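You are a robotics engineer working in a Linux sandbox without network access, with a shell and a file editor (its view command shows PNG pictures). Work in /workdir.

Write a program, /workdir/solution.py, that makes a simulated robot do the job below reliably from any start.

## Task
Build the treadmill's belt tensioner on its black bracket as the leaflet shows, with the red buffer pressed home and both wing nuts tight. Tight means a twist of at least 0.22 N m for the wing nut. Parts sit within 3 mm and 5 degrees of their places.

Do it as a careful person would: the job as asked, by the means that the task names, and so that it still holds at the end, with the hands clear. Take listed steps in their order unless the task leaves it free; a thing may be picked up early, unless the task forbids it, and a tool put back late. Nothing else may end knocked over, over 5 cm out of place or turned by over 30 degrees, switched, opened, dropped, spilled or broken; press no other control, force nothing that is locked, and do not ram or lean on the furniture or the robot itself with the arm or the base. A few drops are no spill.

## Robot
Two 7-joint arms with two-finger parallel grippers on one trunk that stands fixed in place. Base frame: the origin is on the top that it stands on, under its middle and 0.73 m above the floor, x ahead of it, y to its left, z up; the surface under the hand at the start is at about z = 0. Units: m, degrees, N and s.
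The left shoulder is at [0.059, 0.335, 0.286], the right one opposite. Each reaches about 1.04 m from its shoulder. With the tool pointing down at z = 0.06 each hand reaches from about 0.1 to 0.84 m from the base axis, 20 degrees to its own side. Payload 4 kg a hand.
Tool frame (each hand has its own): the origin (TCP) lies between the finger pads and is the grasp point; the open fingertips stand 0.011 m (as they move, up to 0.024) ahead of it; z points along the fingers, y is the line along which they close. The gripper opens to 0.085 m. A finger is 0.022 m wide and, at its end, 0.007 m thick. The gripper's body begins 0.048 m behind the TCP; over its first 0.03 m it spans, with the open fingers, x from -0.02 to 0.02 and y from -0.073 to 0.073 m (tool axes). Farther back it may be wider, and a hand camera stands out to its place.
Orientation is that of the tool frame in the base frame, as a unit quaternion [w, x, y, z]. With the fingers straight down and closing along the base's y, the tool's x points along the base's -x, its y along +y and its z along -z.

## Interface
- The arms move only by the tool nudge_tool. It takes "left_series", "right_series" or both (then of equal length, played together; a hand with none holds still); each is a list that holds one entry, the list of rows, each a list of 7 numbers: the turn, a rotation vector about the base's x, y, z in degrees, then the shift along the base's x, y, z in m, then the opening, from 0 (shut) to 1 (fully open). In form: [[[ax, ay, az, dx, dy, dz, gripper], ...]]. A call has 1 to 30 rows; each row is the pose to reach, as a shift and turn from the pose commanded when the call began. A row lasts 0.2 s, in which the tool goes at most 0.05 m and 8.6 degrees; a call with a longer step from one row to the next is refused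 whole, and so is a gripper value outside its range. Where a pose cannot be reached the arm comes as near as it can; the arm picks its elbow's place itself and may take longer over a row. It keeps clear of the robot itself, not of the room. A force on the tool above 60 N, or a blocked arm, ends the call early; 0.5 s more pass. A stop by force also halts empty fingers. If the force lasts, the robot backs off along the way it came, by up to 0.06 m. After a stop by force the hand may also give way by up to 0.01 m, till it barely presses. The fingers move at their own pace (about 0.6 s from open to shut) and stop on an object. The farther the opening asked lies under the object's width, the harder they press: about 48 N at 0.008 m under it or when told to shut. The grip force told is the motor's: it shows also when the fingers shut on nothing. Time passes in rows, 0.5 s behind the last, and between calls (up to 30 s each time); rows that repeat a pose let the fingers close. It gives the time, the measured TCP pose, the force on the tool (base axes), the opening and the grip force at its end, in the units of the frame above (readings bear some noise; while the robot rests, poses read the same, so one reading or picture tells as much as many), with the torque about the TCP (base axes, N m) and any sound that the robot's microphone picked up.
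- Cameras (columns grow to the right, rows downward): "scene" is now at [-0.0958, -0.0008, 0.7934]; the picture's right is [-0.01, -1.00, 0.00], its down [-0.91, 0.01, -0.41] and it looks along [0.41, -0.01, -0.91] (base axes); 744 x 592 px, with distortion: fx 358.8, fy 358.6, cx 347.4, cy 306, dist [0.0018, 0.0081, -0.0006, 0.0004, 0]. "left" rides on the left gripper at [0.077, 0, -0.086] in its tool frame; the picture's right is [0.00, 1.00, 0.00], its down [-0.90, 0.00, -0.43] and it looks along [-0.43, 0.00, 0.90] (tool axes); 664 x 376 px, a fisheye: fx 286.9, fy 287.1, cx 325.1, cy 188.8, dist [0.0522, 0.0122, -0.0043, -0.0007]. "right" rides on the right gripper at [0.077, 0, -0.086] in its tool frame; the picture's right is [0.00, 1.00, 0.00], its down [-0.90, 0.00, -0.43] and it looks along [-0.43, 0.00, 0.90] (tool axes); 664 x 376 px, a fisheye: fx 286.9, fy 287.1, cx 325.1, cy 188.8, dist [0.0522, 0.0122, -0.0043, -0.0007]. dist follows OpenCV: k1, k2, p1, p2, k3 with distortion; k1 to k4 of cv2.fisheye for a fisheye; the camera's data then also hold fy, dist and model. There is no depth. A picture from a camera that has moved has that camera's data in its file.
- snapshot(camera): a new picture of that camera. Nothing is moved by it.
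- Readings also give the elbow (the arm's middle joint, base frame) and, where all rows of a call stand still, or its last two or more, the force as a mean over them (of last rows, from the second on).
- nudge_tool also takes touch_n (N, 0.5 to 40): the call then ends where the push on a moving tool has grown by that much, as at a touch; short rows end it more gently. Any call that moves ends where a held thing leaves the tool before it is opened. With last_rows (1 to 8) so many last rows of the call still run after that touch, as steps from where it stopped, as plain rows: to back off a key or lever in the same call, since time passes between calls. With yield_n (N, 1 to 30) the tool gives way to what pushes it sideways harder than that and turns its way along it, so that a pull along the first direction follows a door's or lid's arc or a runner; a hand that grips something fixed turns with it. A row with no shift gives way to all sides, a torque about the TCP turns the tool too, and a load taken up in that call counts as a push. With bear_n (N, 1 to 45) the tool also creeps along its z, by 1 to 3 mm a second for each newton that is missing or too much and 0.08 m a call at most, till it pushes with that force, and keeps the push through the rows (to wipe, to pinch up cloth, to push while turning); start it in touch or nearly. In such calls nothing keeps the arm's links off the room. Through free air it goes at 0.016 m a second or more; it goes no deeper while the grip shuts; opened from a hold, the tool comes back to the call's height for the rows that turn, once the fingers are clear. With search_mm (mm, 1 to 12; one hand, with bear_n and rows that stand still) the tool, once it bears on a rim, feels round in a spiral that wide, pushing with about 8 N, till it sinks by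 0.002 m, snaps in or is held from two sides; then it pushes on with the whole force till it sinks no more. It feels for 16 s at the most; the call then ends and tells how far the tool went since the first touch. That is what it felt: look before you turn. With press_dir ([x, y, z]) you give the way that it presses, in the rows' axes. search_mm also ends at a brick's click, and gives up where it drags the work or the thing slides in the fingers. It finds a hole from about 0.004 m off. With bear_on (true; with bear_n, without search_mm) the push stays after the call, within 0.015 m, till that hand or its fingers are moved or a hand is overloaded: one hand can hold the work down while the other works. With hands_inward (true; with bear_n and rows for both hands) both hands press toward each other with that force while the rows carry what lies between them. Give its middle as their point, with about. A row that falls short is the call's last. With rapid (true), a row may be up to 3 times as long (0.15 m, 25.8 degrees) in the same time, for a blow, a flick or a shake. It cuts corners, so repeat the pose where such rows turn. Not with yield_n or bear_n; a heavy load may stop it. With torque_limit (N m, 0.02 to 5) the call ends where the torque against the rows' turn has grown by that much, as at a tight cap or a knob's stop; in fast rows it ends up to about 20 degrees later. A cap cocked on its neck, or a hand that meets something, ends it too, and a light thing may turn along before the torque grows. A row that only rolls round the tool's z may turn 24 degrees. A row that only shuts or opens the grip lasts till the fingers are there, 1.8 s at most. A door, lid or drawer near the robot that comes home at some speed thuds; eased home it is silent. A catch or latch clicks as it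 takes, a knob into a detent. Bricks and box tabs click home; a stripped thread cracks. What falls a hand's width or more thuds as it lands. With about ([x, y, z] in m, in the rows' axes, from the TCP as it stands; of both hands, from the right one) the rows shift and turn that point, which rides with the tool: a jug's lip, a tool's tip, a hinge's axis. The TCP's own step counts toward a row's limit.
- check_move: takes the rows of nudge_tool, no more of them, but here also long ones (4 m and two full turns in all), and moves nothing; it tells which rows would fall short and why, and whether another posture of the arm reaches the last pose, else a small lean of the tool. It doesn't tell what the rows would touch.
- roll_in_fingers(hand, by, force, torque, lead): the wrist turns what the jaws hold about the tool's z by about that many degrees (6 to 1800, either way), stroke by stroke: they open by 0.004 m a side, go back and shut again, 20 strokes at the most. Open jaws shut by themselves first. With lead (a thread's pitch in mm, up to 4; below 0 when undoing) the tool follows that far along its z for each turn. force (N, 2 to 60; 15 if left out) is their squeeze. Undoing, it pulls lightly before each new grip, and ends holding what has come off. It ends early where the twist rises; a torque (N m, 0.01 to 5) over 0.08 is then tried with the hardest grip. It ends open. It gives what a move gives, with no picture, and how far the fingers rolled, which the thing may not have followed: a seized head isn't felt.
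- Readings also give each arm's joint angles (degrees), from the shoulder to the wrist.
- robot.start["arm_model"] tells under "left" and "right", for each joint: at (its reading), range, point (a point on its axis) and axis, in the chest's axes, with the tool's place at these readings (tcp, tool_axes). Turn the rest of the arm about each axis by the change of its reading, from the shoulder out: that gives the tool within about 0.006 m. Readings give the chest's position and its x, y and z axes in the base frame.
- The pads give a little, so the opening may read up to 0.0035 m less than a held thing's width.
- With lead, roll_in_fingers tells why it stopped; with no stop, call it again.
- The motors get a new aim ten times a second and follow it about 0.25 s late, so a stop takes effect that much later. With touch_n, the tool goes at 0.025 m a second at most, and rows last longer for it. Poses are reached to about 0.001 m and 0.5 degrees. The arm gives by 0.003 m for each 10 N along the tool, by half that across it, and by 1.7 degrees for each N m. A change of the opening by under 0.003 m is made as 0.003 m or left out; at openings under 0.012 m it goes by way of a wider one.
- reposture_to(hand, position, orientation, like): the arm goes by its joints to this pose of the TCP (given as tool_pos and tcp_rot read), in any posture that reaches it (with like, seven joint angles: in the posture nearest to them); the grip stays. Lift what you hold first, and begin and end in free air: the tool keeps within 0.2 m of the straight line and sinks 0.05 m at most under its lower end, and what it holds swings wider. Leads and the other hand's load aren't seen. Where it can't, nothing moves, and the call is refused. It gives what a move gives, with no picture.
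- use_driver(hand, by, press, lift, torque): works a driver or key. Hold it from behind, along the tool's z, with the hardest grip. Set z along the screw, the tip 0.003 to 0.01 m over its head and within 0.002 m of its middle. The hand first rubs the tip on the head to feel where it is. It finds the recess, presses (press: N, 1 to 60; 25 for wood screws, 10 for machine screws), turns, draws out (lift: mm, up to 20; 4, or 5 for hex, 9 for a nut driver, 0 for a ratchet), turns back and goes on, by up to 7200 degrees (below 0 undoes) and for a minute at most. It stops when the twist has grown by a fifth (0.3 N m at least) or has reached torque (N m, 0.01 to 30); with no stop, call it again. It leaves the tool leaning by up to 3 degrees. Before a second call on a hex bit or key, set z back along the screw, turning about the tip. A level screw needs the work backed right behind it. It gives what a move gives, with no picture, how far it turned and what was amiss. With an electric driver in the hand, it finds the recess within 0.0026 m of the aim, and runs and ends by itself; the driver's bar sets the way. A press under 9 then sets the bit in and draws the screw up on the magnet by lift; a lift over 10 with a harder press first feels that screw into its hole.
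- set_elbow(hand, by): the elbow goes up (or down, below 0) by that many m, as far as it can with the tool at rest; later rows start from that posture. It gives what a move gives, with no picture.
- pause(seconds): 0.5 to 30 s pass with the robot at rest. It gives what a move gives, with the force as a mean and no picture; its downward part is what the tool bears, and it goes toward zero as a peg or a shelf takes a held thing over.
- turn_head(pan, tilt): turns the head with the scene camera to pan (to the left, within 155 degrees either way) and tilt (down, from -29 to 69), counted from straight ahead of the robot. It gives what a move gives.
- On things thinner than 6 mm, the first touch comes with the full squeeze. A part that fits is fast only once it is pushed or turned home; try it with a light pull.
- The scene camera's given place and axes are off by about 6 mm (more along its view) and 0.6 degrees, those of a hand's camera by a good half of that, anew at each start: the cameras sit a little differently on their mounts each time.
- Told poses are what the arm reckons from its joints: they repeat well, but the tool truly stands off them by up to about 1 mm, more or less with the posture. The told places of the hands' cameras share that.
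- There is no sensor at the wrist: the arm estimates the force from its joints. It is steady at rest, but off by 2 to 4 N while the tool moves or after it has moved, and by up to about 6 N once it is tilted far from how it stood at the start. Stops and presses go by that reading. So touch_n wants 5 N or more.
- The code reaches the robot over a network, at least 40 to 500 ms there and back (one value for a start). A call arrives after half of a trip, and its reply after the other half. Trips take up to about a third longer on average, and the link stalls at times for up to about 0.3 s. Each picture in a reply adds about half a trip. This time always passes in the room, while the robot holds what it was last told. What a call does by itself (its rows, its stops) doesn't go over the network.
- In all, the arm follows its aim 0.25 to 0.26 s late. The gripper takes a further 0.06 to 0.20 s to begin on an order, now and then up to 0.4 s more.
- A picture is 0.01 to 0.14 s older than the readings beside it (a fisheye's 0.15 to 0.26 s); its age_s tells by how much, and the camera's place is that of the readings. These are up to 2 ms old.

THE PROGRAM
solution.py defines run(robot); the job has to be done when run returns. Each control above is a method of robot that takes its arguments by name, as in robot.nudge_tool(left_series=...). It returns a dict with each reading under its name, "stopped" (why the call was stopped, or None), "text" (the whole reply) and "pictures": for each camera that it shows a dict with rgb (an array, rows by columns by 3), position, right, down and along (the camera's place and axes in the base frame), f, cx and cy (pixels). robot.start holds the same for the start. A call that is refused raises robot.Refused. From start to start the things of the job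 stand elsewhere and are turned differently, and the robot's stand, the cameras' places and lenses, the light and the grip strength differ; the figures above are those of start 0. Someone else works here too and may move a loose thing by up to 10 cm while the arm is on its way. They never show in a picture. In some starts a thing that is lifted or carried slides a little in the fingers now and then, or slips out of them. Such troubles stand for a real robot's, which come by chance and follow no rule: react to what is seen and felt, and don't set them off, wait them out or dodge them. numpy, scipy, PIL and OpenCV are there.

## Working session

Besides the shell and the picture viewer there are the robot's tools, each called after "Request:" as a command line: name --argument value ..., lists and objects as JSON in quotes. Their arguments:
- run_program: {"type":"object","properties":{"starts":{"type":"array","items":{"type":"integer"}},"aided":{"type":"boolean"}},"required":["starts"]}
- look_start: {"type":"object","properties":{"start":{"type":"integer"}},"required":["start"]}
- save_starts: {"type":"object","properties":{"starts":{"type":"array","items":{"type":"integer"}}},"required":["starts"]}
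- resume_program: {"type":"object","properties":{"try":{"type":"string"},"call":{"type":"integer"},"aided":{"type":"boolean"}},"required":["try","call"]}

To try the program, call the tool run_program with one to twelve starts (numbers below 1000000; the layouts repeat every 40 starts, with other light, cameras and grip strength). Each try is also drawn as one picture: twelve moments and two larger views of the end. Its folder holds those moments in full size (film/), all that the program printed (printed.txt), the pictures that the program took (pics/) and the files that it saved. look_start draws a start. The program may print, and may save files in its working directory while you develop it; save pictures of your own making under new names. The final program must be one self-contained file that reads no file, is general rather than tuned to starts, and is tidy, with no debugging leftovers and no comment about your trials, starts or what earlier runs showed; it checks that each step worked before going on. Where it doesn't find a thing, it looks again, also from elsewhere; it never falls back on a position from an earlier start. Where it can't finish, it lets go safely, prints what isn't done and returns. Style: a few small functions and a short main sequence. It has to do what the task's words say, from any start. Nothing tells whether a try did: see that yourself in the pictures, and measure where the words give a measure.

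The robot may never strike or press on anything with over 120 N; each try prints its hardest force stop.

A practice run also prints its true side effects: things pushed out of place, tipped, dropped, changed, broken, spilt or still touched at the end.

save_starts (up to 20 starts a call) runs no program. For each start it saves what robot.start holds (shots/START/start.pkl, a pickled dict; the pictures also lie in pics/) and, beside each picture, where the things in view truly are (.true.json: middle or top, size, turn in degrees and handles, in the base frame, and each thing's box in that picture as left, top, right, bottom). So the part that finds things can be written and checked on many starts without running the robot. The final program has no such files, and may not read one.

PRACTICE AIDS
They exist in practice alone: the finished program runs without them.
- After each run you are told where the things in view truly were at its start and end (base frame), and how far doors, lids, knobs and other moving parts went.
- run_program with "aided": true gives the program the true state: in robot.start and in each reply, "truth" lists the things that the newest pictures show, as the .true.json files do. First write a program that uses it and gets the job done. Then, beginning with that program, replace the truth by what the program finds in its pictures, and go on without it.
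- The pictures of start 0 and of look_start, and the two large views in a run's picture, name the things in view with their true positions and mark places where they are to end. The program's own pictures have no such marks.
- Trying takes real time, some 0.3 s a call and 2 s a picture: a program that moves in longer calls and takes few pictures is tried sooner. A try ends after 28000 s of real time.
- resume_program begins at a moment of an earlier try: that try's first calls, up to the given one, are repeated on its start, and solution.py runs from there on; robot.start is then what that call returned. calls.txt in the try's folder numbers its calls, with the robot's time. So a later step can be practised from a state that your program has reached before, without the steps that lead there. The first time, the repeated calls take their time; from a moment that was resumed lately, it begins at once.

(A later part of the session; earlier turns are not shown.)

```bash
cd /workdir && cat src/g_hand.py src/h_find.py
```

```text
# ------------------------------------------------------------------------------------------------ hands

UPPER_ARM, FOREARM, WRIST = 421.0, 314.0, 309.5
NOTHING = np.zeros((0, 3))


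def between(a, b, share):
    return placed(pose(turn=share * turn_of(b @ inv(a))) @ a, a[:3, 3] + share * (b[:3, 3] - a[:3, 3]))


def in_rows(goals, step=48):
    """Poses that lead straight from goal to goal, by at most a step in each row."""
    poses = []
    for a, b in pairwise(goals):
        count = 1 + int(max(norm((b - a)[:3, 3]) / step, norm(turn_of(b @ inv(a))) / 8.4))
        poses += [between(a, b, (k + 1) / count) for k in range(count)]
    return poses


def lean_and_yaw(tool):
    lean = swing(-UP, tool[:3, 2])
    return lean, heading(-(pose(turn=-lean) @ tool)[:2, 0])


def upright_tool(x, y, z, yaw=180):
    return pose((x, y, z)) @ rot_z(yaw) @ DOWN


class Hand:
    """One arm with its gripper and camera. It keeps track of the pose that was commanded last."""

    def __init__(self, robot, name):
        self.robot, self.name = robot, name
        self.side = 1 if name == "left" else -1
        self.shoulder = 1000 * np.add(robot.start["chest position"], robot.start["arm_model"][name]["point"][1])
        self.home, self.rest = upright_tool(340, 130 * self.side, 180), upright_tool(300, 700 * self.side, 350)
        self.mount, self.opening, self.load, self.heard = MOUNT, OPEN, NOTHING, ""
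        self.read(robot.start)
        self.aim = self.pose

    def read(self, reply):
        self.pose = pose(np.multiply(reply[self.name + "_tool_pos"], 1000),
                         Rotation.from_quat(np.roll(reply[self.name + "_tcp_rot"], -1)).as_rotvec(degrees=True))
        self.force = np.array(reply[self.name + "_contact_force"])
        self.torque = np.array(reply[self.name + "_wrist_torque"])
        self.gap = 1000 * reply[self.name + "_finger_gap"]
        self.is_holding = reply[self.name + "_finger_force"] > 2.5
        self.heard += reply.get("heard") or ""
        self.joints = reply[self.name + "_joint angles"]
        return reply["stopped"] or ("out of reach" if "out of reach" in reply["text"] else None)

    def series(self, poses):
        """The rows for a run of poses, counted from the aim."""
        rows, last = [], np.zeros(3)
        for T in poses:
            turn = turn_of(T @ inv(self.aim))
            last = turn - 360 * unit(turn) if norm(turn - last) > 180 else turn
            rows.append(np.r_[last, (T - self.aim)[:3, 3] / 1000, self.opening / OPEN].tolist())
        return {self.name + "_series": [rows]}

    def order(self, control, **arguments):
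        """Has the robot do something. Tells why it stopped short, if it did."""
        try:
            return self.read(control(**arguments))
        except self.robot.Refused as refusal:
            raise Trouble(f"the {self.name} arm cannot do as asked: {refusal}") from refusal

    def play(self, poses, **options):
        """Goes through the poses, a row each. Tells why it stopped short, if it did."""
        for first in range(0, len(poses), 30):
            rows = poses[first:first + 30]
            stopped = self.order(self.robot.nudge_tool, **self.series(rows), **options)
            if stopped and "line" in stopped:
                way = unit((rows[-1] - self.aim)[:3, 3])
                self.aim = pose(way * (way @ (self.pose - self.aim)[:3, 3])) @ self.aim
            else:
                self.aim = self.pose if stopped else rows[-1]
            if stopped:
                return stopped
        return None

    def move(self, *goals, step=48, rest=0, opening=None, **options):
        self.opening = self.opening if opening is None else min(opening, OPEN)
        poses = in_rows([self.aim, *goals], step) or [self.aim]
        return self.play(poses + poses[-1:] * rest, **options)

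    def height_over(self, T):
        return self.pose[2, 3] - T[2, 3]

    def let_go(self, width, rise=30):
        self.move(opening=width + PLAY, rest=1)
        self.load = NOTHING
        self.move(lifted(self.aim, rise), step=15)

    def set_down(self):
        """Lowers what it still holds till that touches something, and lets go of it there."""
        if len(self.load) and self.is_holding:
            self.move(lifted(self.aim, -apply(self.aim, self.load)[:, 2].min()), step=4, touch_n=7)
            self.let_go(self.gap)
        self.load = NOTHING

    def look(self):
        return View(self.robot.snapshot(camera=self.name)["pictures"][self.name], self.gap, self.mount)

    def straighten(self):
        """Goes to its place of rest in the usual posture: elbow up, and the wrist in the middle of its range."""
        self.move(lifted(self.aim, max(0, 350 - self.aim[2, 3])))
        stopped = self.order(self.robot.reposture_to, hand=self.name, position=(self.rest[:3, 3] / 1000).tolist(),
                             orientation=np.roll(Rotation.from_matrix(self.rest[:3, :3]).as_quat(), 1).tolist(),
                             like=[-heading(self.rest[:3, 3] - self.shoulder), 20, 0, 80, 0, 80, 0])
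        self.aim = self.pose if stopped else self.rest

    def is_twisted(self):
        return self.joints[1] < 0 or abs(self.joints[2]) > 65

    def posture(self, tools):
        """With the elbow up: the wrist's distance from the shoulder, its bend and its roll."""
        ahead, outward = tools[..., :3, 2], tools[..., :3, 0]
        span = tools[..., :3, 3] - WRIST * ahead - self.shoulder
        length, along = norm(span)[..., None], unit(span)
        to_elbow = (UPPER_ARM ** 2 - FOREARM ** 2 + length ** 2) / (2 * length)
        rise = np.sqrt(np.maximum(UPPER_ARM ** 2 - to_elbow ** 2, 0))
        forearm = unit(span - to_elbow * along - rise * unit(UP - along * along[..., 2:]))
        back = unit(np.cross(forearm, np.cross(UP, along)))
        back = back - (dot(back, ahead) / (1.001 + dot(forearm, ahead)))[..., None] * (forearm + ahead)
        roll = np.arctan2(dot(np.cross(back, outward), ahead), dot(back, outward))
        return length[..., 0], angle_between(forearm, ahead), np.degrees(roll)

    def strain(self, tools):
        """For each pose, a cost for being awkward to reach; infinite where it is out of reach."""
        length, bend, roll = self.posture(tools)
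        cost = (roll / 55) ** 2 + np.maximum(abs(length - 470) - 160, 0) / 8 + np.maximum(bend - 90, 0) / 3
        reached = (length > 256) & (length < 712) & (bend < 110) & (abs(roll) < 140)
        return np.where(reached, cost + lean_of(tools) / 8 + (lean_of(tools) / 14) ** 2, np.inf)

    def points(self):
        return np.vstack([*hull(round(self.gap)), *hull(round(self.opening)), self.load])

    def arc(self, start, goal, height):
        """Poses that lead up to a height, round the arm's own foot and down to the goal."""
        ends = [lifted(T, max(0, height - apply(T, self.points())[:, 2].min())) for T in (start, goal)]
        (lean0, yaw0), (lean1, yaw1) = (lean_and_yaw(T) for T in ends)
        wrists = [apply(T, (0, 0, -WRIST)) - self.shoulder for T in ends]
        roll0, roll1 = self.posture(np.array(ends))[2]
        expected = wrap(heading(wrists[1]) - heading(wrists[0])) - (roll1 - roll0)
        yaw = expected + wrap(yaw1 - yaw0 - expected)
        nearest = min(290, *(norm(wrist[:2]) for wrist in wrists))
        poses = [ends[0]]
        for share in np.linspace(0, 1, 2 + int(max(norm(wrists[1] - wrists[0]) / 140, abs(yaw) / 50)))[1:-1]:
            T = pose(turn=lean0 + share * (lean1 - lean0)) @ rot_z(yaw0 + share * yaw) @ DOWN
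            wrist = wrists[0] + share * (wrists[1] - wrists[0])
            wrist[:2] *= max(1, nearest / norm(wrist[:2]))
            x, y, _ = self.shoulder + wrist + WRIST * T[:3, 2]
            poses.append(placed(T, (x, y, ends[0][2, 3] + share * (ends[1][2, 3] - ends[0][2, 3]))))
        return poses + [ends[1], goal]

    def routes(self, start, goal, relief):
        """Yields ways to the goal that pass well above everything: straight ones first, then by way of home."""
        for stops, height in product(([], [self.home]), (105, 135, 190, 280)):
            poses = [T for a, b in pairwise([start, *stops, goal]) for T in self.arc(a, b, height)]
            if relief.is_well_clear(in_rows(poses[:-1]), self.points()).all():
                yield poses

    def can_follow(self, poses):
        try:
            return "short" not in self.robot.check_move(**self.series(poses))["text"]
        except self.robot.Refused:
            return False

    def travel(self, goal, relief, then=()):
        """Goes to the goal, if it can get there and on through the poses that follow."""
        for poses in islice(self.routes(self.aim, goal, relief), 5):
            if self.can_follow([*poses, *then]):
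                if self.move(*poses, rest=2):
                    raise Trouble(f"the {self.name} hand was stopped on its way")
                return True
        return False
# ---------------------------------------------------------------------------------------------- finding

BOARD_COLOUR = (0.78, 0.68, 0.5)
COLOURS = {  # lowest and highest hue, saturation and brightness
    "black": ((0, 0, 0), (360, 1, 0.35)), "grey": ((0, 0, 0.35), (360, 0.19, 9)),
    "red": ((345, 0.5, 0.15), (12, 1, 9)), "orange": ((12, 0.45, 0.5), (27, 1, 9)),
    "yellow": ((33, 0.6, 0.1), (60, 1, 9)), "blue": ((190, 0.45, 0.15), (230, 1, 9)),
}
LOOKS = {  # colour and radius from above, in the order in which the parts are sought
    "arm": ("blue", 66), "guide": ("yellow", 40), "pulley": ("grey", 27), "buffer": ("red", 13),
    "bearing": ("orange", 13), "bush": ("yellow", 15), "spacer": ("yellow", 9), "washer": ("grey", 12),
    "nut": ("grey", 14),
}
RESTS = {  # the ways in which a part may lie
    "arm": [rot_x(roll) @ rot_y(pitch) for roll, pitch in ((0, 0), (0, 13), (0, -13), (20, 0), (-20, 0), (90, 0), (-90, 0))],
    "guide": [rot_y(0), rot_y(90), rot_x(90)],
    "nut": [rot_y(0), rot_y(180), rot_x(123), *(rot_x(90) @ rot_z(roll) for roll in (-18, 0, 18))],
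    **{kind: [rot_y(tilt) for tilt in (0, 28, 100, 180)] for kind in ("bush", "buffer")},
    **{kind: [rot_y(tilt) for tilt in (0, 28, 90)] for kind in ("pulley", "bearing", "spacer")},
    "washer": [rot_y(0), rot_y(28)],
}
ROUND = ("bush", "buffer", "pulley", "bearing", "spacer", "washer")
EITHER_WAY_UP = ("pulley", "bearing", "spacer", "washer")
LEVELS = np.array([0, 9, 17])
ON_TABLE = (20, 20, 0.01, 0.01, 0.01, 20)


class Part:
    def __init__(self, kind, T):
        self.kind, self.shape, self.pose = kind, SHAPES[kind], T

    def __iter__(self):
        return iter((self.shape, self.pose))

    @property
    def middle(self):
        return apply(self.pose, self.shape.middle)


def turned(shape, T, turn):
    """A pose turned about the middle of its shape."""
    middle = apply(T, shape.middle)
    return pose(middle, turn) @ pose(-middle) @ T


def resting(shape, turn, level):
    """The pose, turned like this, that has its middle over the origin and its lowest point at a level."""
    T = placed(turn, -turn[:3, :3] @ shape.middle)
    return lifted(T, level - apply(T, shape.corners)[:, 2].min())


def shows_holes(T, views):
    """Above zero where the pictures show the guide's holes in the bottom face that this pose gives it."""
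    spots, score = apply(T, [(0, y, 0) for y in (24, -24, 16, -16, 31, -31)]), 0
    for view in views:
        facing = dot(unit(view.eye - T[:3, 3]), -T[:3, 2])
        if facing > 0.35 and view.shows(spots).all():
            holes, inner, outer = view.colours(spots)[:, :2].sum(1).reshape(3, 2)
            score += facing * (0.87 - (holes / np.minimum(inner, outer)).mean()) / norm(view.eye - T[:3, 3])
    return score


def tidied(kind, T, views):
    """Of the poses that look alike, the one that is upright if it can be, and has a level y axis if it is round."""
    shape = SHAPES[kind]
    flipped = turned(shape, T, 180 * T[:3, 1])
    if kind == "guide":
        return max(T, flipped, key=lambda T: shows_holes(T, views) + 1e-4 * T[2, 2])
    T = flipped if kind in EITHER_WAY_UP and T[2, 2] < 0 else T
    return T @ rot_z(heading(T[2])) if kind in ROUND else T


def fit_lying(kind, middle, views, reach=8, level=11):
    """The pose of a part that lies about a place and a level, and how well the pictures agree with it."""
    shape = SHAPES[kind]
    guesses = [pose(middle) @ rot_z(yaw) @ resting(shape, rest, level - middle[2]) for rest in RESTS[kind]
               for yaw in range(0, 1 if kind in ROUND and abs(rest[2, 2]) > 0.99 else 360, 15)]
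    blur = max(1, 10 * shape.radius / norm(views[0].eye - middle))
    T, quality = scan(shape, guesses, views, (reach + shape.radius / 8, reach + shape.radius / 8, 13), blur)
    T = T @ rot_z(heading(T[2])) if kind in ROUND else T
    axis = abs(T[2, :3]).argmax()
    square = refine(shape, turned(shape, T, swing(T[:3, axis] * T[2, axis], UP)), views, LEVEL, (2, 2, 1.5, 1.5))
    if agreement(shape, square, views) > quality - 0.04:
        T = square
    drop = min(LEVELS - apply(T, shape.corners)[:, 2].min(), key=abs)
    if abs(drop) < 3:
        T = refine(shape, lifted(T, drop), views, ON_TABLE, (3, 2, 2))
    return T, quality


def fit_held(part, views, squeeze):
    """Where a part sits in the hand: about where it was taken, unless the pictures clearly show that it has slid."""
    views = [view.from_hand() for view in views]
    shape = Group([(part.shape, np.diag([1, squeeze if part.kind == "buffer" else 1, 1, 1]) @ part.grip)], part.grip)
    firm = refine(shape, part.grip, views, (1.5, 0.3, 0.4, 0.7, 1, 0.7))
    guesses = [pose((0, 0, 18), (0, angle, 0)) @ pose((0, 0, -18)) @ part.grip for angle in range(-40, 41, 4)]
    slid, quality = scan(shape, guesses, views, (10, 1, 10), 1, (4, 0.5, 4, 2, 5, 2))
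    firmness = agreement(shape, firm, views)
    trace("held", part.kind, inv(part.grip) @ firm, firmness, inv(part.grip) @ slid, quality, grip=part.grip, squeeze=squeeze)
    return slid if quality > firmness + 0.15 else firm


class Overview:
    """Pictures from above, laid onto planes over the table to look for patches of colour."""

    def __init__(self, views, misses_of):
        self.views, self.misses_of = views, misses_of
        self.places = np.moveaxis(np.mgrid[5:22:8, -50:520:2, -640:640:2], 0, -1)[..., [1, 2, 0]]
        self.pixels = [np.float32(view.project(self.places)) for view in views]
        self.area = 1
        self.weights = [self.worth(view, self.places[1]) for view in views]

    @staticmethod
    def worth(view, places):
        return (330 / norm(places - view.eye)) ** 4

    def best_views(self, place, things):
        views = [view.among(things) for view in self.views]
        around = place + 15 * np.vstack([np.eye(3), -np.eye(3)[:2], np.zeros(3)])
        return sorted(views, key=lambda view: -self.worth(view, place) * view.shows(around).mean() ** 2)[:3]

    def patches(self, colour, radius, things):
        """The places that look most like a patch of this colour and size, best first."""
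        low, high = np.array(COLOURS[colour])
        found, total = 0, 0.15
        for view, pixels, weight in zip(self.views, self.pixels, self.weights):
            hsv, free = cv2.cvtColor(view.rgb * view.balance, cv2.COLOR_RGB2HSV), view.among(things).unblocked()
            match = ((hsv[..., 0] - low[0]) % 360 <= (high[0] - low[0] - 1e-3) % 360) & (hsv >= low)[..., 1:].all(-1) & (hsv <= high)[..., 1:].all(-1)
            both = np.float32(np.dstack([match * free, free]))
            match, free = np.moveaxis([cv2.remap(both, plane, None, cv2.INTER_LINEAR) for plane in pixels], -1, 0)
            found, total = found + weight * match, total + weight * free
        off = 2 * norm(np.moveaxis(np.mgrid[-45:46, -45:46], 0, -1))
        inner, outer = off <= radius, (off > radius + 6) & (off < radius + 20)
        scores = np.array([cv2.filter2D(plane, -1, inner / inner.sum() - outer / outer.sum()) for plane in self.area * found / total])
        least = max(0.04, 0.3 * scores.max())
        while scores.max() > least:
            place = self.places[np.unravel_index(scores.argmax(), scores.shape)]
            yield place, scores.max()
            scores[:, norm((self.places[0] - place)[..., :2]) < 1.3 * radius + 4] = 0

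    def find_board(self):
        """The pose of the board, which has the bracket at its origin."""
        whole, fits = Shape(SHAPES["bracket"].solids + PLATE.solids + BOARD.solids[:1], spacing=4), []
        for place, _ in islice(self.patches("black", 66, [(TRUNK, np.eye(4))]), 2):
            guesses = [pose((*place[:2], 17)) @ rot_z(yaw) @ pose(-PLATE.middle * (1, 1, 0)) for yaw in range(0, 360, 5)]
            fits.append(scan(whole, guesses, self.best_views(place, []), (30, 30, 0), 3, ON_TABLE))
        if not fits or max(quality for _, quality in fits) < 0.4:
            raise Trouble("the bracket is not to be seen")
        return refine(BOARD, max(fits, key=lambda fit: fit[1])[0], self.views, ON_TABLE)

    def keep_to(self, board):
        """Limits the search to the board's surroundings, and balances the pictures by its colour."""
        wood = apply(board, list(product(range(-250, 370, 15), range(70, 235, 15), [-8])))
        for view in self.views:
            alike = [other for other in self.views if other.mount is view.mount and other.shows(wood).any()]
            view.balance = np.float32(BOARD_COLOUR / np.median(np.vstack(
                [other.colours(wood[other.shows(wood)]) for other in alike]), 0))
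        self.area = box(-430, 540, -400, 236, -99, 99).distance(apply(inv(board), self.places[0])) < 0

    def find(self, kind, count, things, least):
        """Up to so many parts of a kind that the pictures show at least this well."""
        fits = []
        for place, score in islice(self.patches(*LOOKS[kind], things), count + 2 if count else 0):
            T, quality = fit_lying(kind, place, self.best_views(place, things))
            if quality > least:
                part = Part(kind, tidied(kind, T, self.views))
                fits.append((quality * score ** 0.2 * 0.85 ** self.misses_of(part), part))
        return [part for _, part in sorted(fits, key=lambda fit: -fit[0])[:count]]

    def find_parts(self, kinds, things, plate):
        """The parts of these kinds among the things that are known. The lettered plate is searched last."""
        parts = []
        for kind in sorted(set(kinds), key=list(LOOKS).index):
            is_grey = LOOKS[kind][0] == "grey"
            found = self.find(kind, kinds.count(kind), things + parts + [plate] * is_grey, 0.5)
            parts += found + self.find(kind, is_grey * (kinds.count(kind) - len(found)), things + parts + found, 0.63)
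        return parts
```

```bash
cd /workdir && cat src/i_plan.py src/j_table.py src/k_take.py
```

```text
# --------------------------------------------------------------------------------------------- planning

Step = namedtuple("Step", "kind base x z entry straddle")
STEPS = [  # where each part sits on its base, how far above that it engages, and the opening that presses it
    Step("bush", "bracket", 0, 0, 20, 13), Step("buffer", "bracket", 50, 0, 21, 0), Step("arm", "bracket", 0, 8, 14, 22),
    Step("washer", "bracket", 0, 22, 21, 13), Step("nut", "bracket", 0, 26, 17, None),
    Step("spacer", "arm", 95, 12, 40, 13), Step("bearing", "arm", 95, 24, 28, 14), Step("pulley", "arm", 95, 24, 9, 34),
    Step("bearing", "arm", 95, 43, 9, 14), Step("washer", "arm", 95, 52, 22, 13), Step("nut", "arm", 95, 56, 18, None),
    Step("guide", "bracket", 138, 0, 25, 0),
]
HUB, PITCH, TWIST = 10, 1.25, 0.42

Faces = namedtuple("Faces", "width low high tips headings places", defaults=(range(0, 360, 15), (0,)))
WING_TIPS = Faces(39, 11, 18, 6.5, (90, 270))
FACES = {  # where a part can be held: how wide it is between which heights, and how far down the fingertips go
    "bush": [Faces(18, 8, 22, 9), Faces(30, 0, 8, 1)], "buffer": [Faces(16, 8, 23, 9), Faces(26, 0, 8, 1)],
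    "washer": [Faces(25, 0, 4, 0.5)], "spacer": [Faces(18, 0, 12, 1.5)], "bearing": [Faces(30, 0, 9, 5)],
    "pulley": [Faces(55, 0, 28, 0.5)],
    "arm": [Faces(36, 0, 12, 1.5, (0, 180), (-5, 5, 15, 25, 40, 55, 70, 105))],
    "nut": [Faces(16, 0, HUB, 2, (0, 180)), WING_TIPS],
    "guide": [Faces(72, 32, 62, 37, (0, 180)), Faces(72, 0, 30, 5, (0, 180)), Faces(18, 32, 62, 37, (90, 270))],
}
Hold = namedtuple("Hold", "cost grip width")
Goals = namedtuple("Goals", "poses costs lean on_seat")


def covered(faces, poses):
    """How long a stretch of the faces lies between the pads, for poses of the faces in the tool frame."""
    lines = list(product((-1, 1), (-1.4, 0, 1.4), np.linspace(faces.low, faces.high, 9)))
    points = apply(poses, [(x, side * faces.width / 2, z) for side, x, z in lines])
    behind = fingertip(faces.width) - points[..., 2]
    inside = (abs(points[..., 0]) < 10.7) & (behind > 0.2) & (behind > abs(points[..., 0]) - 8.5) & (behind < 36)
    return inside.reshape(-1, 2, 27).mean(2).min(1) * (faces.high - faces.low)


def holds_on(faces, part, hand, relief):
    """The ways of taking a part by some faces; the fingers go as far down as their surroundings allow."""
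    middle = (faces.low + faces.high) / 2
    frames = chain(part.pose, [pose((x, 0, 0)) for x in faces.places], [rot_z(a) for a in faces.headings])
    roll = wrap(2 * heading(frames[0, 2])) / 2 if faces is WING_TIPS and abs(part.pose[2, 2]) < 0.7 else 0
    ways = chain(pose((0, 0, middle), (0, 0, np.clip(roll, -22, 22))), [rot_y(a) for a in range(0, 360, 10)],
                 [pose((x, 0, middle - faces.tips - fingertip(faces.width))) for x in (0, -3.5, 3.5, -7, 7)])
    tools, frames = chain(frames, ways), np.repeat(frames, len(ways), 0)
    is_low = faces is WING_TIPS and abs(part.pose[2, 2]) < 0.3
    keep = (lean_of(tools) < (13 if is_low else 62)) & np.isfinite(hand.strain(tools))
    tools, frames = tools[keep], frames[keep]
    upward = UP - tools[:, :3, 1] * tools[:, 2:3, 1]
    for most in (2, 2, 2, 2, 4, 8):
        lack = np.clip(0.4 - relief.room(tools, closing_fingers(faces.width), 2), 0, most)
        tools[:, :3, 3] += lack[:, None] * upward / upward[:, 2:]
    rests = inv(tools) @ frames
    stretch = covered(faces, rests)
    costs = (40 / np.clip(stretch, 0.1, 14) + 0.4 * abs(apply(rests, (0, 0, middle))[:, 0]) + 30 * (faces is WING_TIPS)
             + 0.1 * norm(apply(tools, (0, 0, 18)) - part.middle) + hand.strain(tools) + hand.strain(lifted(tools, 90)))
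    keep = (stretch > 2) & np.isfinite(costs)
    costs = costs[keep] + relief.crowding(tools[keep], faces.width)
    return [Hold(cost, inv(tool) @ part.pose, faces.width) for cost, tool in zip(costs, tools[keep]) if cost < np.inf]


def seat_goals(step, seat, lean):
    """The poses in which a part may be let go on its seat."""
    yaws = {"arm": [0], "guide": [0, 180]}.get(step.kind, range(0, 360, 15))
    drops = [drop + (step.entry - HUB) * (step.kind == "nut") for drop in (0, 2, 4.5, 8, 12)]
    drops = [drop for drop in drops if drop < step.entry - 3.5]
    poses = chain([lifted(seat, drop) for drop in drops], [rot_z(yaw) for yaw in yaws])
    return Goals(poses, 2.0 * np.repeat(drops, len(yaws)), lean, True)


def upright_turns(part):
    """The ways in which a part may be set down so that it stands; a small one that lay may drop the last bit."""
    righting = swing(part.pose[:3, 2], UP)
    tilts = (0, 14, 27) if norm(righting) > 45 and part.kind != "guide" else (0,)
    yaws = [rot_z(yaw) for yaw in range(0, 360, 30)]
    return chain(yaws, [pose(turn=righting - tilt * unit(righting)) for tilt in tilts], part.pose)


def lying_turns(part):
    """The ways in which a part may be laid on its side, so that a hand can stand it up from there."""
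    on_side = rot_x(90) if part.kind in ("arm", "nut") else rot_y(90)
    lying = part.pose if abs(part.pose[2, 2]) < 0.5 else on_side
    return [rot_z(way - heading(lying[:3, 2])) @ lying for way in (60, 90, 120, -60, -90, -120)]


def board_goals(part, turns, board, fitters, relief):
    """The poses, turned in one of these ways, in which a part may be laid on the board for a hand that can fit it."""
    spots = apply(board, list(product(range(-230, 350, 20), range(-50, 210, 20), [-8])))
    strains = np.min([hand.strain(chain([pose(spot) for spot in spots], upright_tool(0, 0, 25))) for hand in fitters], 0)
    poses = chain([pose(spot) for spot in spots], [resting(part.shape, turn, 0) for turn in turns])
    costs = np.repeat(strains + norm(spots - apply(board, (55, 130, 0))) / 15, len(turns))
    costs += 0.8 * angle_between(poses[:, :3, 2], UP)
    on_board = (BOARD.solids[0].distance(apply(inv(board) @ poses, part.shape.corners[::5]) * (1, 1, 0) - 12 * UP) < 0).all(1)
    keep = on_board & np.isfinite(costs)
    poses, costs = poses[keep], costs[keep]
    costs += np.where(relief.room(poses, part.shape.points, 14) > -0.5, 0, np.inf)
    costs += 15 * (relief.room(poses, part.shape.points, 30) < -0.5)
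    best = [k for k in np.argsort(costs)[:4000] if costs[k] < np.inf]
    return Goals(poses[best], costs[best], 66, False)


def best_goals(hand, hold, goals, relief, slack=0):
    """The best few of the goals for a part that is held in this way, with their costs."""
    tools = goals.poses @ inv(hold.grip)
    costs = goals.costs + hand.strain(tools) + hand.strain(lifted(tools, 80))
    if goals.on_seat:
        costs += 1.5 * np.maximum(norm((apply(tools, (0, 0, 18)) - goals.poses[:, :3, 3])[:, :2]) - 16, 0)
    best = np.argsort(costs)
    best = best[np.isfinite(costs[best]) & (lean_of(tools[best]) < goals.lean)]
    best = best[relief.room(tools[best], hull(hold.width)[1][::5], 7) > 3][:120]
    costs = costs[best] + relief.crowding(lifted(tools[best], slack), hold.width)
    return [(costs[k], goals.poses[best[k]]) for k in np.argsort(costs)[:4] if costs[k] < np.inf]


def ranked_plans(hands, holds, goals, relief):
    """The cheapest ways of taking a part to one of the goals, as (cost, hand, hold, goal)."""
    plans = []
    for hand, extra in hands.items() if len(goals.poses) else ():
        leans = [np.degrees(np.arccos(min((goals.poses[:, 2, :3] @ -hold.grip[2, :3]).max(), 1))) for hold in holds[hand]]
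        order = np.argsort([hold.cost + 2 * (lean / 12) ** 2 for hold, lean in zip(holds[hand], leans)])
        found = ((holds[hand][k], cost, goal) for k in [k for k in order if leans[k] < goals.lean][:250]
                 for cost, goal in best_goals(hand, holds[hand][k], goals, relief)[:1])
        plans += [(extra + hold.cost + cost, hand, hold, goal) for hold, cost, goal in islice(found, 25)]
    return sorted(plans, key=lambda plan: plan[0])


def shoves(hand, part, relief):
    """Yields ways of pushing a part to a freer place with the shut fingers, as (cost, hand, first pose, last pose)."""
    for way, turn, lean, length in product(range(0, 360, 20), (90, -90), (0, 20, -20), (25, 45)):
        frame = pose(part.middle) @ rot_z(way)
        ahead, aside, _ = apply(inv(frame) @ part.pose, part.shape.points).T
        steps = [pose(share * length * frame[:3, 0]) for share in np.linspace(0, 1, 8)]
        behind = pose((ahead[abs(aside) < 16].min() - 12, 0, 0), (lean, 0, 0))
        tools = chain(steps, frame @ behind @ upright_tool(0, 0, fingertip(0), turn))
        drop = relief.room(tools, hull(0)[0], 2).min() - 1.5
        tools, places = lifted(tools, -drop), chain(steps[2:], part.pose)
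        floors = relief.room(places, part.shape.points, 0)
        if drop > 0 and floors.min() > -1.5 and floors[-1] < 3 and relief.room(tools, hull(0)[1], 14).min() > 3:
            crowded = sum(relief.room(places[-1], part.shape.points, margin) < -1.5 for margin in (4, 7, 14, 30))
            yield hand.strain(tools).max() + 15 * crowded + length / 10, hand, tools[0], tools[-1]


def sights(hand, part, relief):
    """Pairs of poses from which a hand can have a close look at a part, best first."""
    leans = [rot_x(0)] + [rot_z(a) @ rot_x(lean) @ rot_z(-a) for lean in (18, 36) for a in range(0, 360, 45)]
    tools = chain(pose(part.middle), leans, [rot_z(yaw) @ DOWN for yaw in range(0, 360, 30)],
                  [pose((-50, 0, -distance)) for distance in (100, 130, 170)])
    pairs = tools[:, None] @ [pose((0, side * (50 + 0.4 * part.shape.radius), 0)) for side in (-1, 1)]
    costs = hand.strain(pairs).mean(1) + norm(tools[:, :3, 3] - part.middle) / 8
    return [pairs[k] for k in np.argsort(costs) if costs[k] < np.inf and relief.is_well_clear(pairs[k], hand.points()).all()]
# ------------------------------------------------------------------------------------------------ table

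SURVEY = [(370, 450, 0), (370, 120, 0), (210, 120, 15), (240, 520, 15)]


class Missing(Trouble):
    """A part is not where it was thought to be."""


class Job:
    """What is known of the table, and the two hands that work on it."""

    def __init__(self, robot):
        self.hands = [Hand(robot, "right"), Hand(robot, "left")]
        self.ground, self.board = Relief([(TRUNK, np.eye(4))]), None
        self.loose, self.fitted, self.views, self.misses, self.surveys = [], [], [], [], 0

    def things(self, but=None):
        return [part for part in self.fitted + self.loose if part is not but]

    def steps_left(self):
        return STEPS[len(self.fitted[1:]):]

    def relief(self, but=None):
        return Relief(self.things(but), self.ground)

    def base(self, step):
        return next(part for part in self.fitted if part.kind == step.base)

    def seat(self, step):
        return self.base(step).pose @ pose((step.x, 0, step.z))

    def misses_of(self, part):
        """How often a part was not found, or not caught, at the place where this one lies."""
        return sum(kind == part.kind and norm(place - part.middle) < 15 for kind, place in self.misses)

    def park(self, hand):
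        if not np.allclose(hand.aim, hand.rest) and (hand.is_twisted() or not hand.travel(hand.rest, self.relief())):
            hand.straighten()

    def use(self, hand):
        """Makes room for a hand, and sees to it that its arm is in the usual posture."""
        for other in self.hands:
            if other is not hand:
                self.park(other)
        if hand.is_twisted():
            hand.straighten()

    def sweep(self, hand):
        """Pictures of one hand's side of the table, from other places than the last time."""
        self.use(hand)
        hand.opening, shift = OPEN, [(0, 0, 0), (-30, -50, 0), (-15, 60, 0)][self.surveys % 3]
        poses = [upright_tool(x, hand.side * y, 275) @ rot_y(-lean) for x, y, lean in np.add(SURVEY, shift)]
        views = [hand.look() for T in poses if hand.travel(T, self.relief())]
        hand.mount = find_mount(views) if hand.mount is MOUNT else hand.mount
        for view in views:
            view.mount = hand.mount
        return views

    def survey(self):
        """Looks over the table for the parts that are still needed."""
        self.views = [view for hand in self.hands for view in self.sweep(hand)]
        self.surveys += 1
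        overview = Overview(self.views, self.misses_of)
        if self.board is None:
            self.board = overview.find_board()
            self.ground = Relief([(shape, self.board) for shape in (BOARD, PLATE, WALL)], self.ground)
            self.fitted = [Part("bracket", self.board)]
        overview.keep_to(self.board)
        kinds = [step.kind for step in self.steps_left()]
        self.loose = overview.find_parts(kinds, [(TRUNK, np.eye(4)), *self.fitted], (PLATE, self.board))
        trace("survey", self.board, *(f"{p.kind} {np.round(p.middle)}" for p in self.loose))

    def goal_sets(self, part, step, seat_too=True):
        """Yields where a part may go next, the best kind of place first."""
        seat, relief = self.seat(step), self.relief(but=part)
        above = chain(pose(seat[:3, 3]), [upright_tool(0, 0, 25, yaw) for yaw in (120, 180, 240)])
        fitters = [hand for hand in self.hands if hand.strain(above).min() < np.inf] or self.hands
        if seat_too:
            yield seat_goals(step, seat, 16)
        yield board_goals(part, upright_turns(part), self.board, fitters, relief)
        if seat_too and part.kind not in ("buffer", "arm", "guide"):
            yield seat_goals(step, seat, 56)
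        yield board_goals(part, lying_turns(part), self.board, fitters, relief)

    def plans(self, part, step, favourite):
        """Yields ways of bringing a part nearer to its seat, best first."""
        relief = self.relief()
        holds = {hand: [hold for faces in FACES[part.kind] for hold in holds_on(faces, part, hand, relief)]
                 for hand in self.hands}
        hands = {hand: 0 if hand is favourite else 8 for hand in self.hands}
        for goals in self.goal_sets(part, step):
            yield from ranked_plans(hands, holds, goals, self.relief(but=part))[:18:3]

    def approach(self, options, part):
        """Brings an empty hand to the first of some (hand, poses) that it can go through."""
        relief = self.relief(but=part)
        for hand, (first, *then) in options:
            self.use(hand)
            if norm(turn_of(first @ inv(hand.aim))) < 25 and norm((first - hand.aim)[:2, 3]) < 25:
                if not hand.move(first, step=10, rest=1):
                    return hand, then
            elif hand.travel(first, relief, then):
                return hand, then
        raise Trouble(f"the {part.kind} cannot be reached on its seat")
# --------------------------------------------------------------------------------------- taking parts up

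def inspect(job, hand, part):
    """Has a close look at a loose part, to know just how it lies. Tells whether the hand got there."""
    job.use(hand)
    hand.opening, relief = OPEN, job.relief()
    for first, second in sights(hand, part, relief)[:12:2]:
        if hand.travel(first, relief, [second]):
            views = [hand.look()]
            hand.move(second, rest=2)
            views = [view.among(job.things(but=part)) for view in (*views, hand.look())]
            level = max(11, apply(part.pose, part.shape.corners)[:, 2].min() - 6)
            T, quality = fit_lying(part.kind, part.middle, views, level=level)
            trace("inspect", hand.name, part.kind, part.pose, T, quality)
            if quality < (0.58 if job.misses_of(part) < 2 else 0.45):
                raise Missing(f"the {part.kind} is no longer where it was")
            part.pose = tidied(part.kind, T, views + job.views)
            return True
    return False


def shove(job, part):
    """Pushes a part a little way with the shut fingers, to where there is more room for taking it."""
    ways = [way for hand in job.hands for way in shoves(hand, part, job.relief(but=part)) if way[0] < np.inf]
    for _, hand, first, last in sorted(ways, key=lambda way: way[0])[:12:2]:
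        job.use(hand)
        hand.opening = 0
        if hand.travel(lifted(first, 2 * part.shape.radius), job.relief(), [first, last]):
            trace("shove", hand.name, first, last)
            if not hand.move(first, step=4, touch_n=9):
                hand.move(last, step=4, touch_n=12)
            way = (hand.aim - first)[:3, 3] * (1, 1, 0)
            part.pose = pose(way - 4 * unit(way)) @ part.pose
            back = pose(-3 * unit(way)) @ hand.aim
            hand.move(back, lifted(back, 2 * part.shape.radius), step=10)
            return


def grip(job, hand, part, hold):
    """Looks once more from just above a part, takes it and lifts it."""
    views = [hand.look().among(job.things(but=part))]
    T = refine(part.shape, part.pose, views, (2, 2, 0.01, 0.01, 0.01, 2))
    trace("before grip", (T - part.pose)[:3, 3], agreement(part.shape, T, views))
    if agreement(part.shape, T, views) < 0.4:
        raise Missing(f"the {part.kind} is no longer where it was")
    part.pose, tool = T, T @ inv(hold.grip)
    hand.move(placed(tool, (*tool[:2, 3], hand.aim[2, 3])))
    hand.move(lifted(tool, -2.2 if hold.width == WING_TIPS.width else -0.5), step=4, touch_n=9)
    trace("down", (hand.pose - tool)[:3, 3], hand.force)
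    if hand.height_over(tool) < 2:
        hand.move(opening=hold.width - (5 if part.kind == "buffer" else 9), rest=2)
        hand.heard = ""
        trace("grip", hand.gap, hand.force, hand.is_holding, (hand.pose - tool)[:3, 3])
        part.grip = inv(lifted(tool, hand.height_over(tool))) @ part.pose
        if hand.is_holding and -6 < hand.gap - hold.width < 3 and not hand.move(lifted(hand.aim, 25), step=10):
            hand.load = apply(part.grip, part.shape.points)
            return
    hand.let_go(hold.width)
    raise Trouble(f"the fingers did not get hold of the {part.kind}")


def pick_up(job, part, step, favourite):
    """Takes a part in the best way that can be carried through. Gives the hand and its hold, if there is one."""
    for cost, hand, hold, goal in job.plans(part, step, favourite):
        job.use(hand)
        hand.opening = min(hold.width + PLAY, OPEN)
        tool = part.pose @ inv(hold.grip)
        onward = next(hand.routes(tool, goal @ inv(hold.grip), job.relief(but=part)), None)
        clear = apply(part.pose, part.shape.corners)[:, 2].max() - apply(tool, hull(hold.width)[0])[:, 2].min()
        if onward and hand.travel(lifted(tool, clear + 8), job.relief(), [tool, *onward]):
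            trace("plan", hand.name, cost, hold.width, "lean", lean_of(tool), "then", lean_of(goal @ inv(hold.grip)), goal)
            grip(job, hand, part, hold)
            return hand, hold
    return None


def fetch(job, step):
    """Finds a part for a step and takes it up; one that gives trouble is pushed elsewhere for the next try."""
    parts = [part for part in job.loose if part.kind == step.kind]
    if not parts:
        raise Missing(f"no {step.kind} is to be seen")
    part = min(parts, key=lambda part: (job.misses_of(part), norm(part.middle - job.seat(step)[:3, 3])))
    active = max(job.hands, key=lambda hand: norm((hand.aim - hand.rest)[:3, 3]))
    likely = [hand for _, hand, _, _ in islice(job.plans(part, step, active), 1)]
    try:
        looker = next((hand for hand in likely + job.hands if inspect(job, hand, part)), None)
        taken = job.misses_of(part) % 3 < 2 and pick_up(job, part, step, looker)
    except Trouble:
        job.misses.append((part.kind, part.middle))
        raise
    if not taken:
        job.misses.append((part.kind, part.middle))
        shove(job, part)
        raise Trouble(f"the {step.kind} could not be taken as it lay")
    return part, *taken
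```

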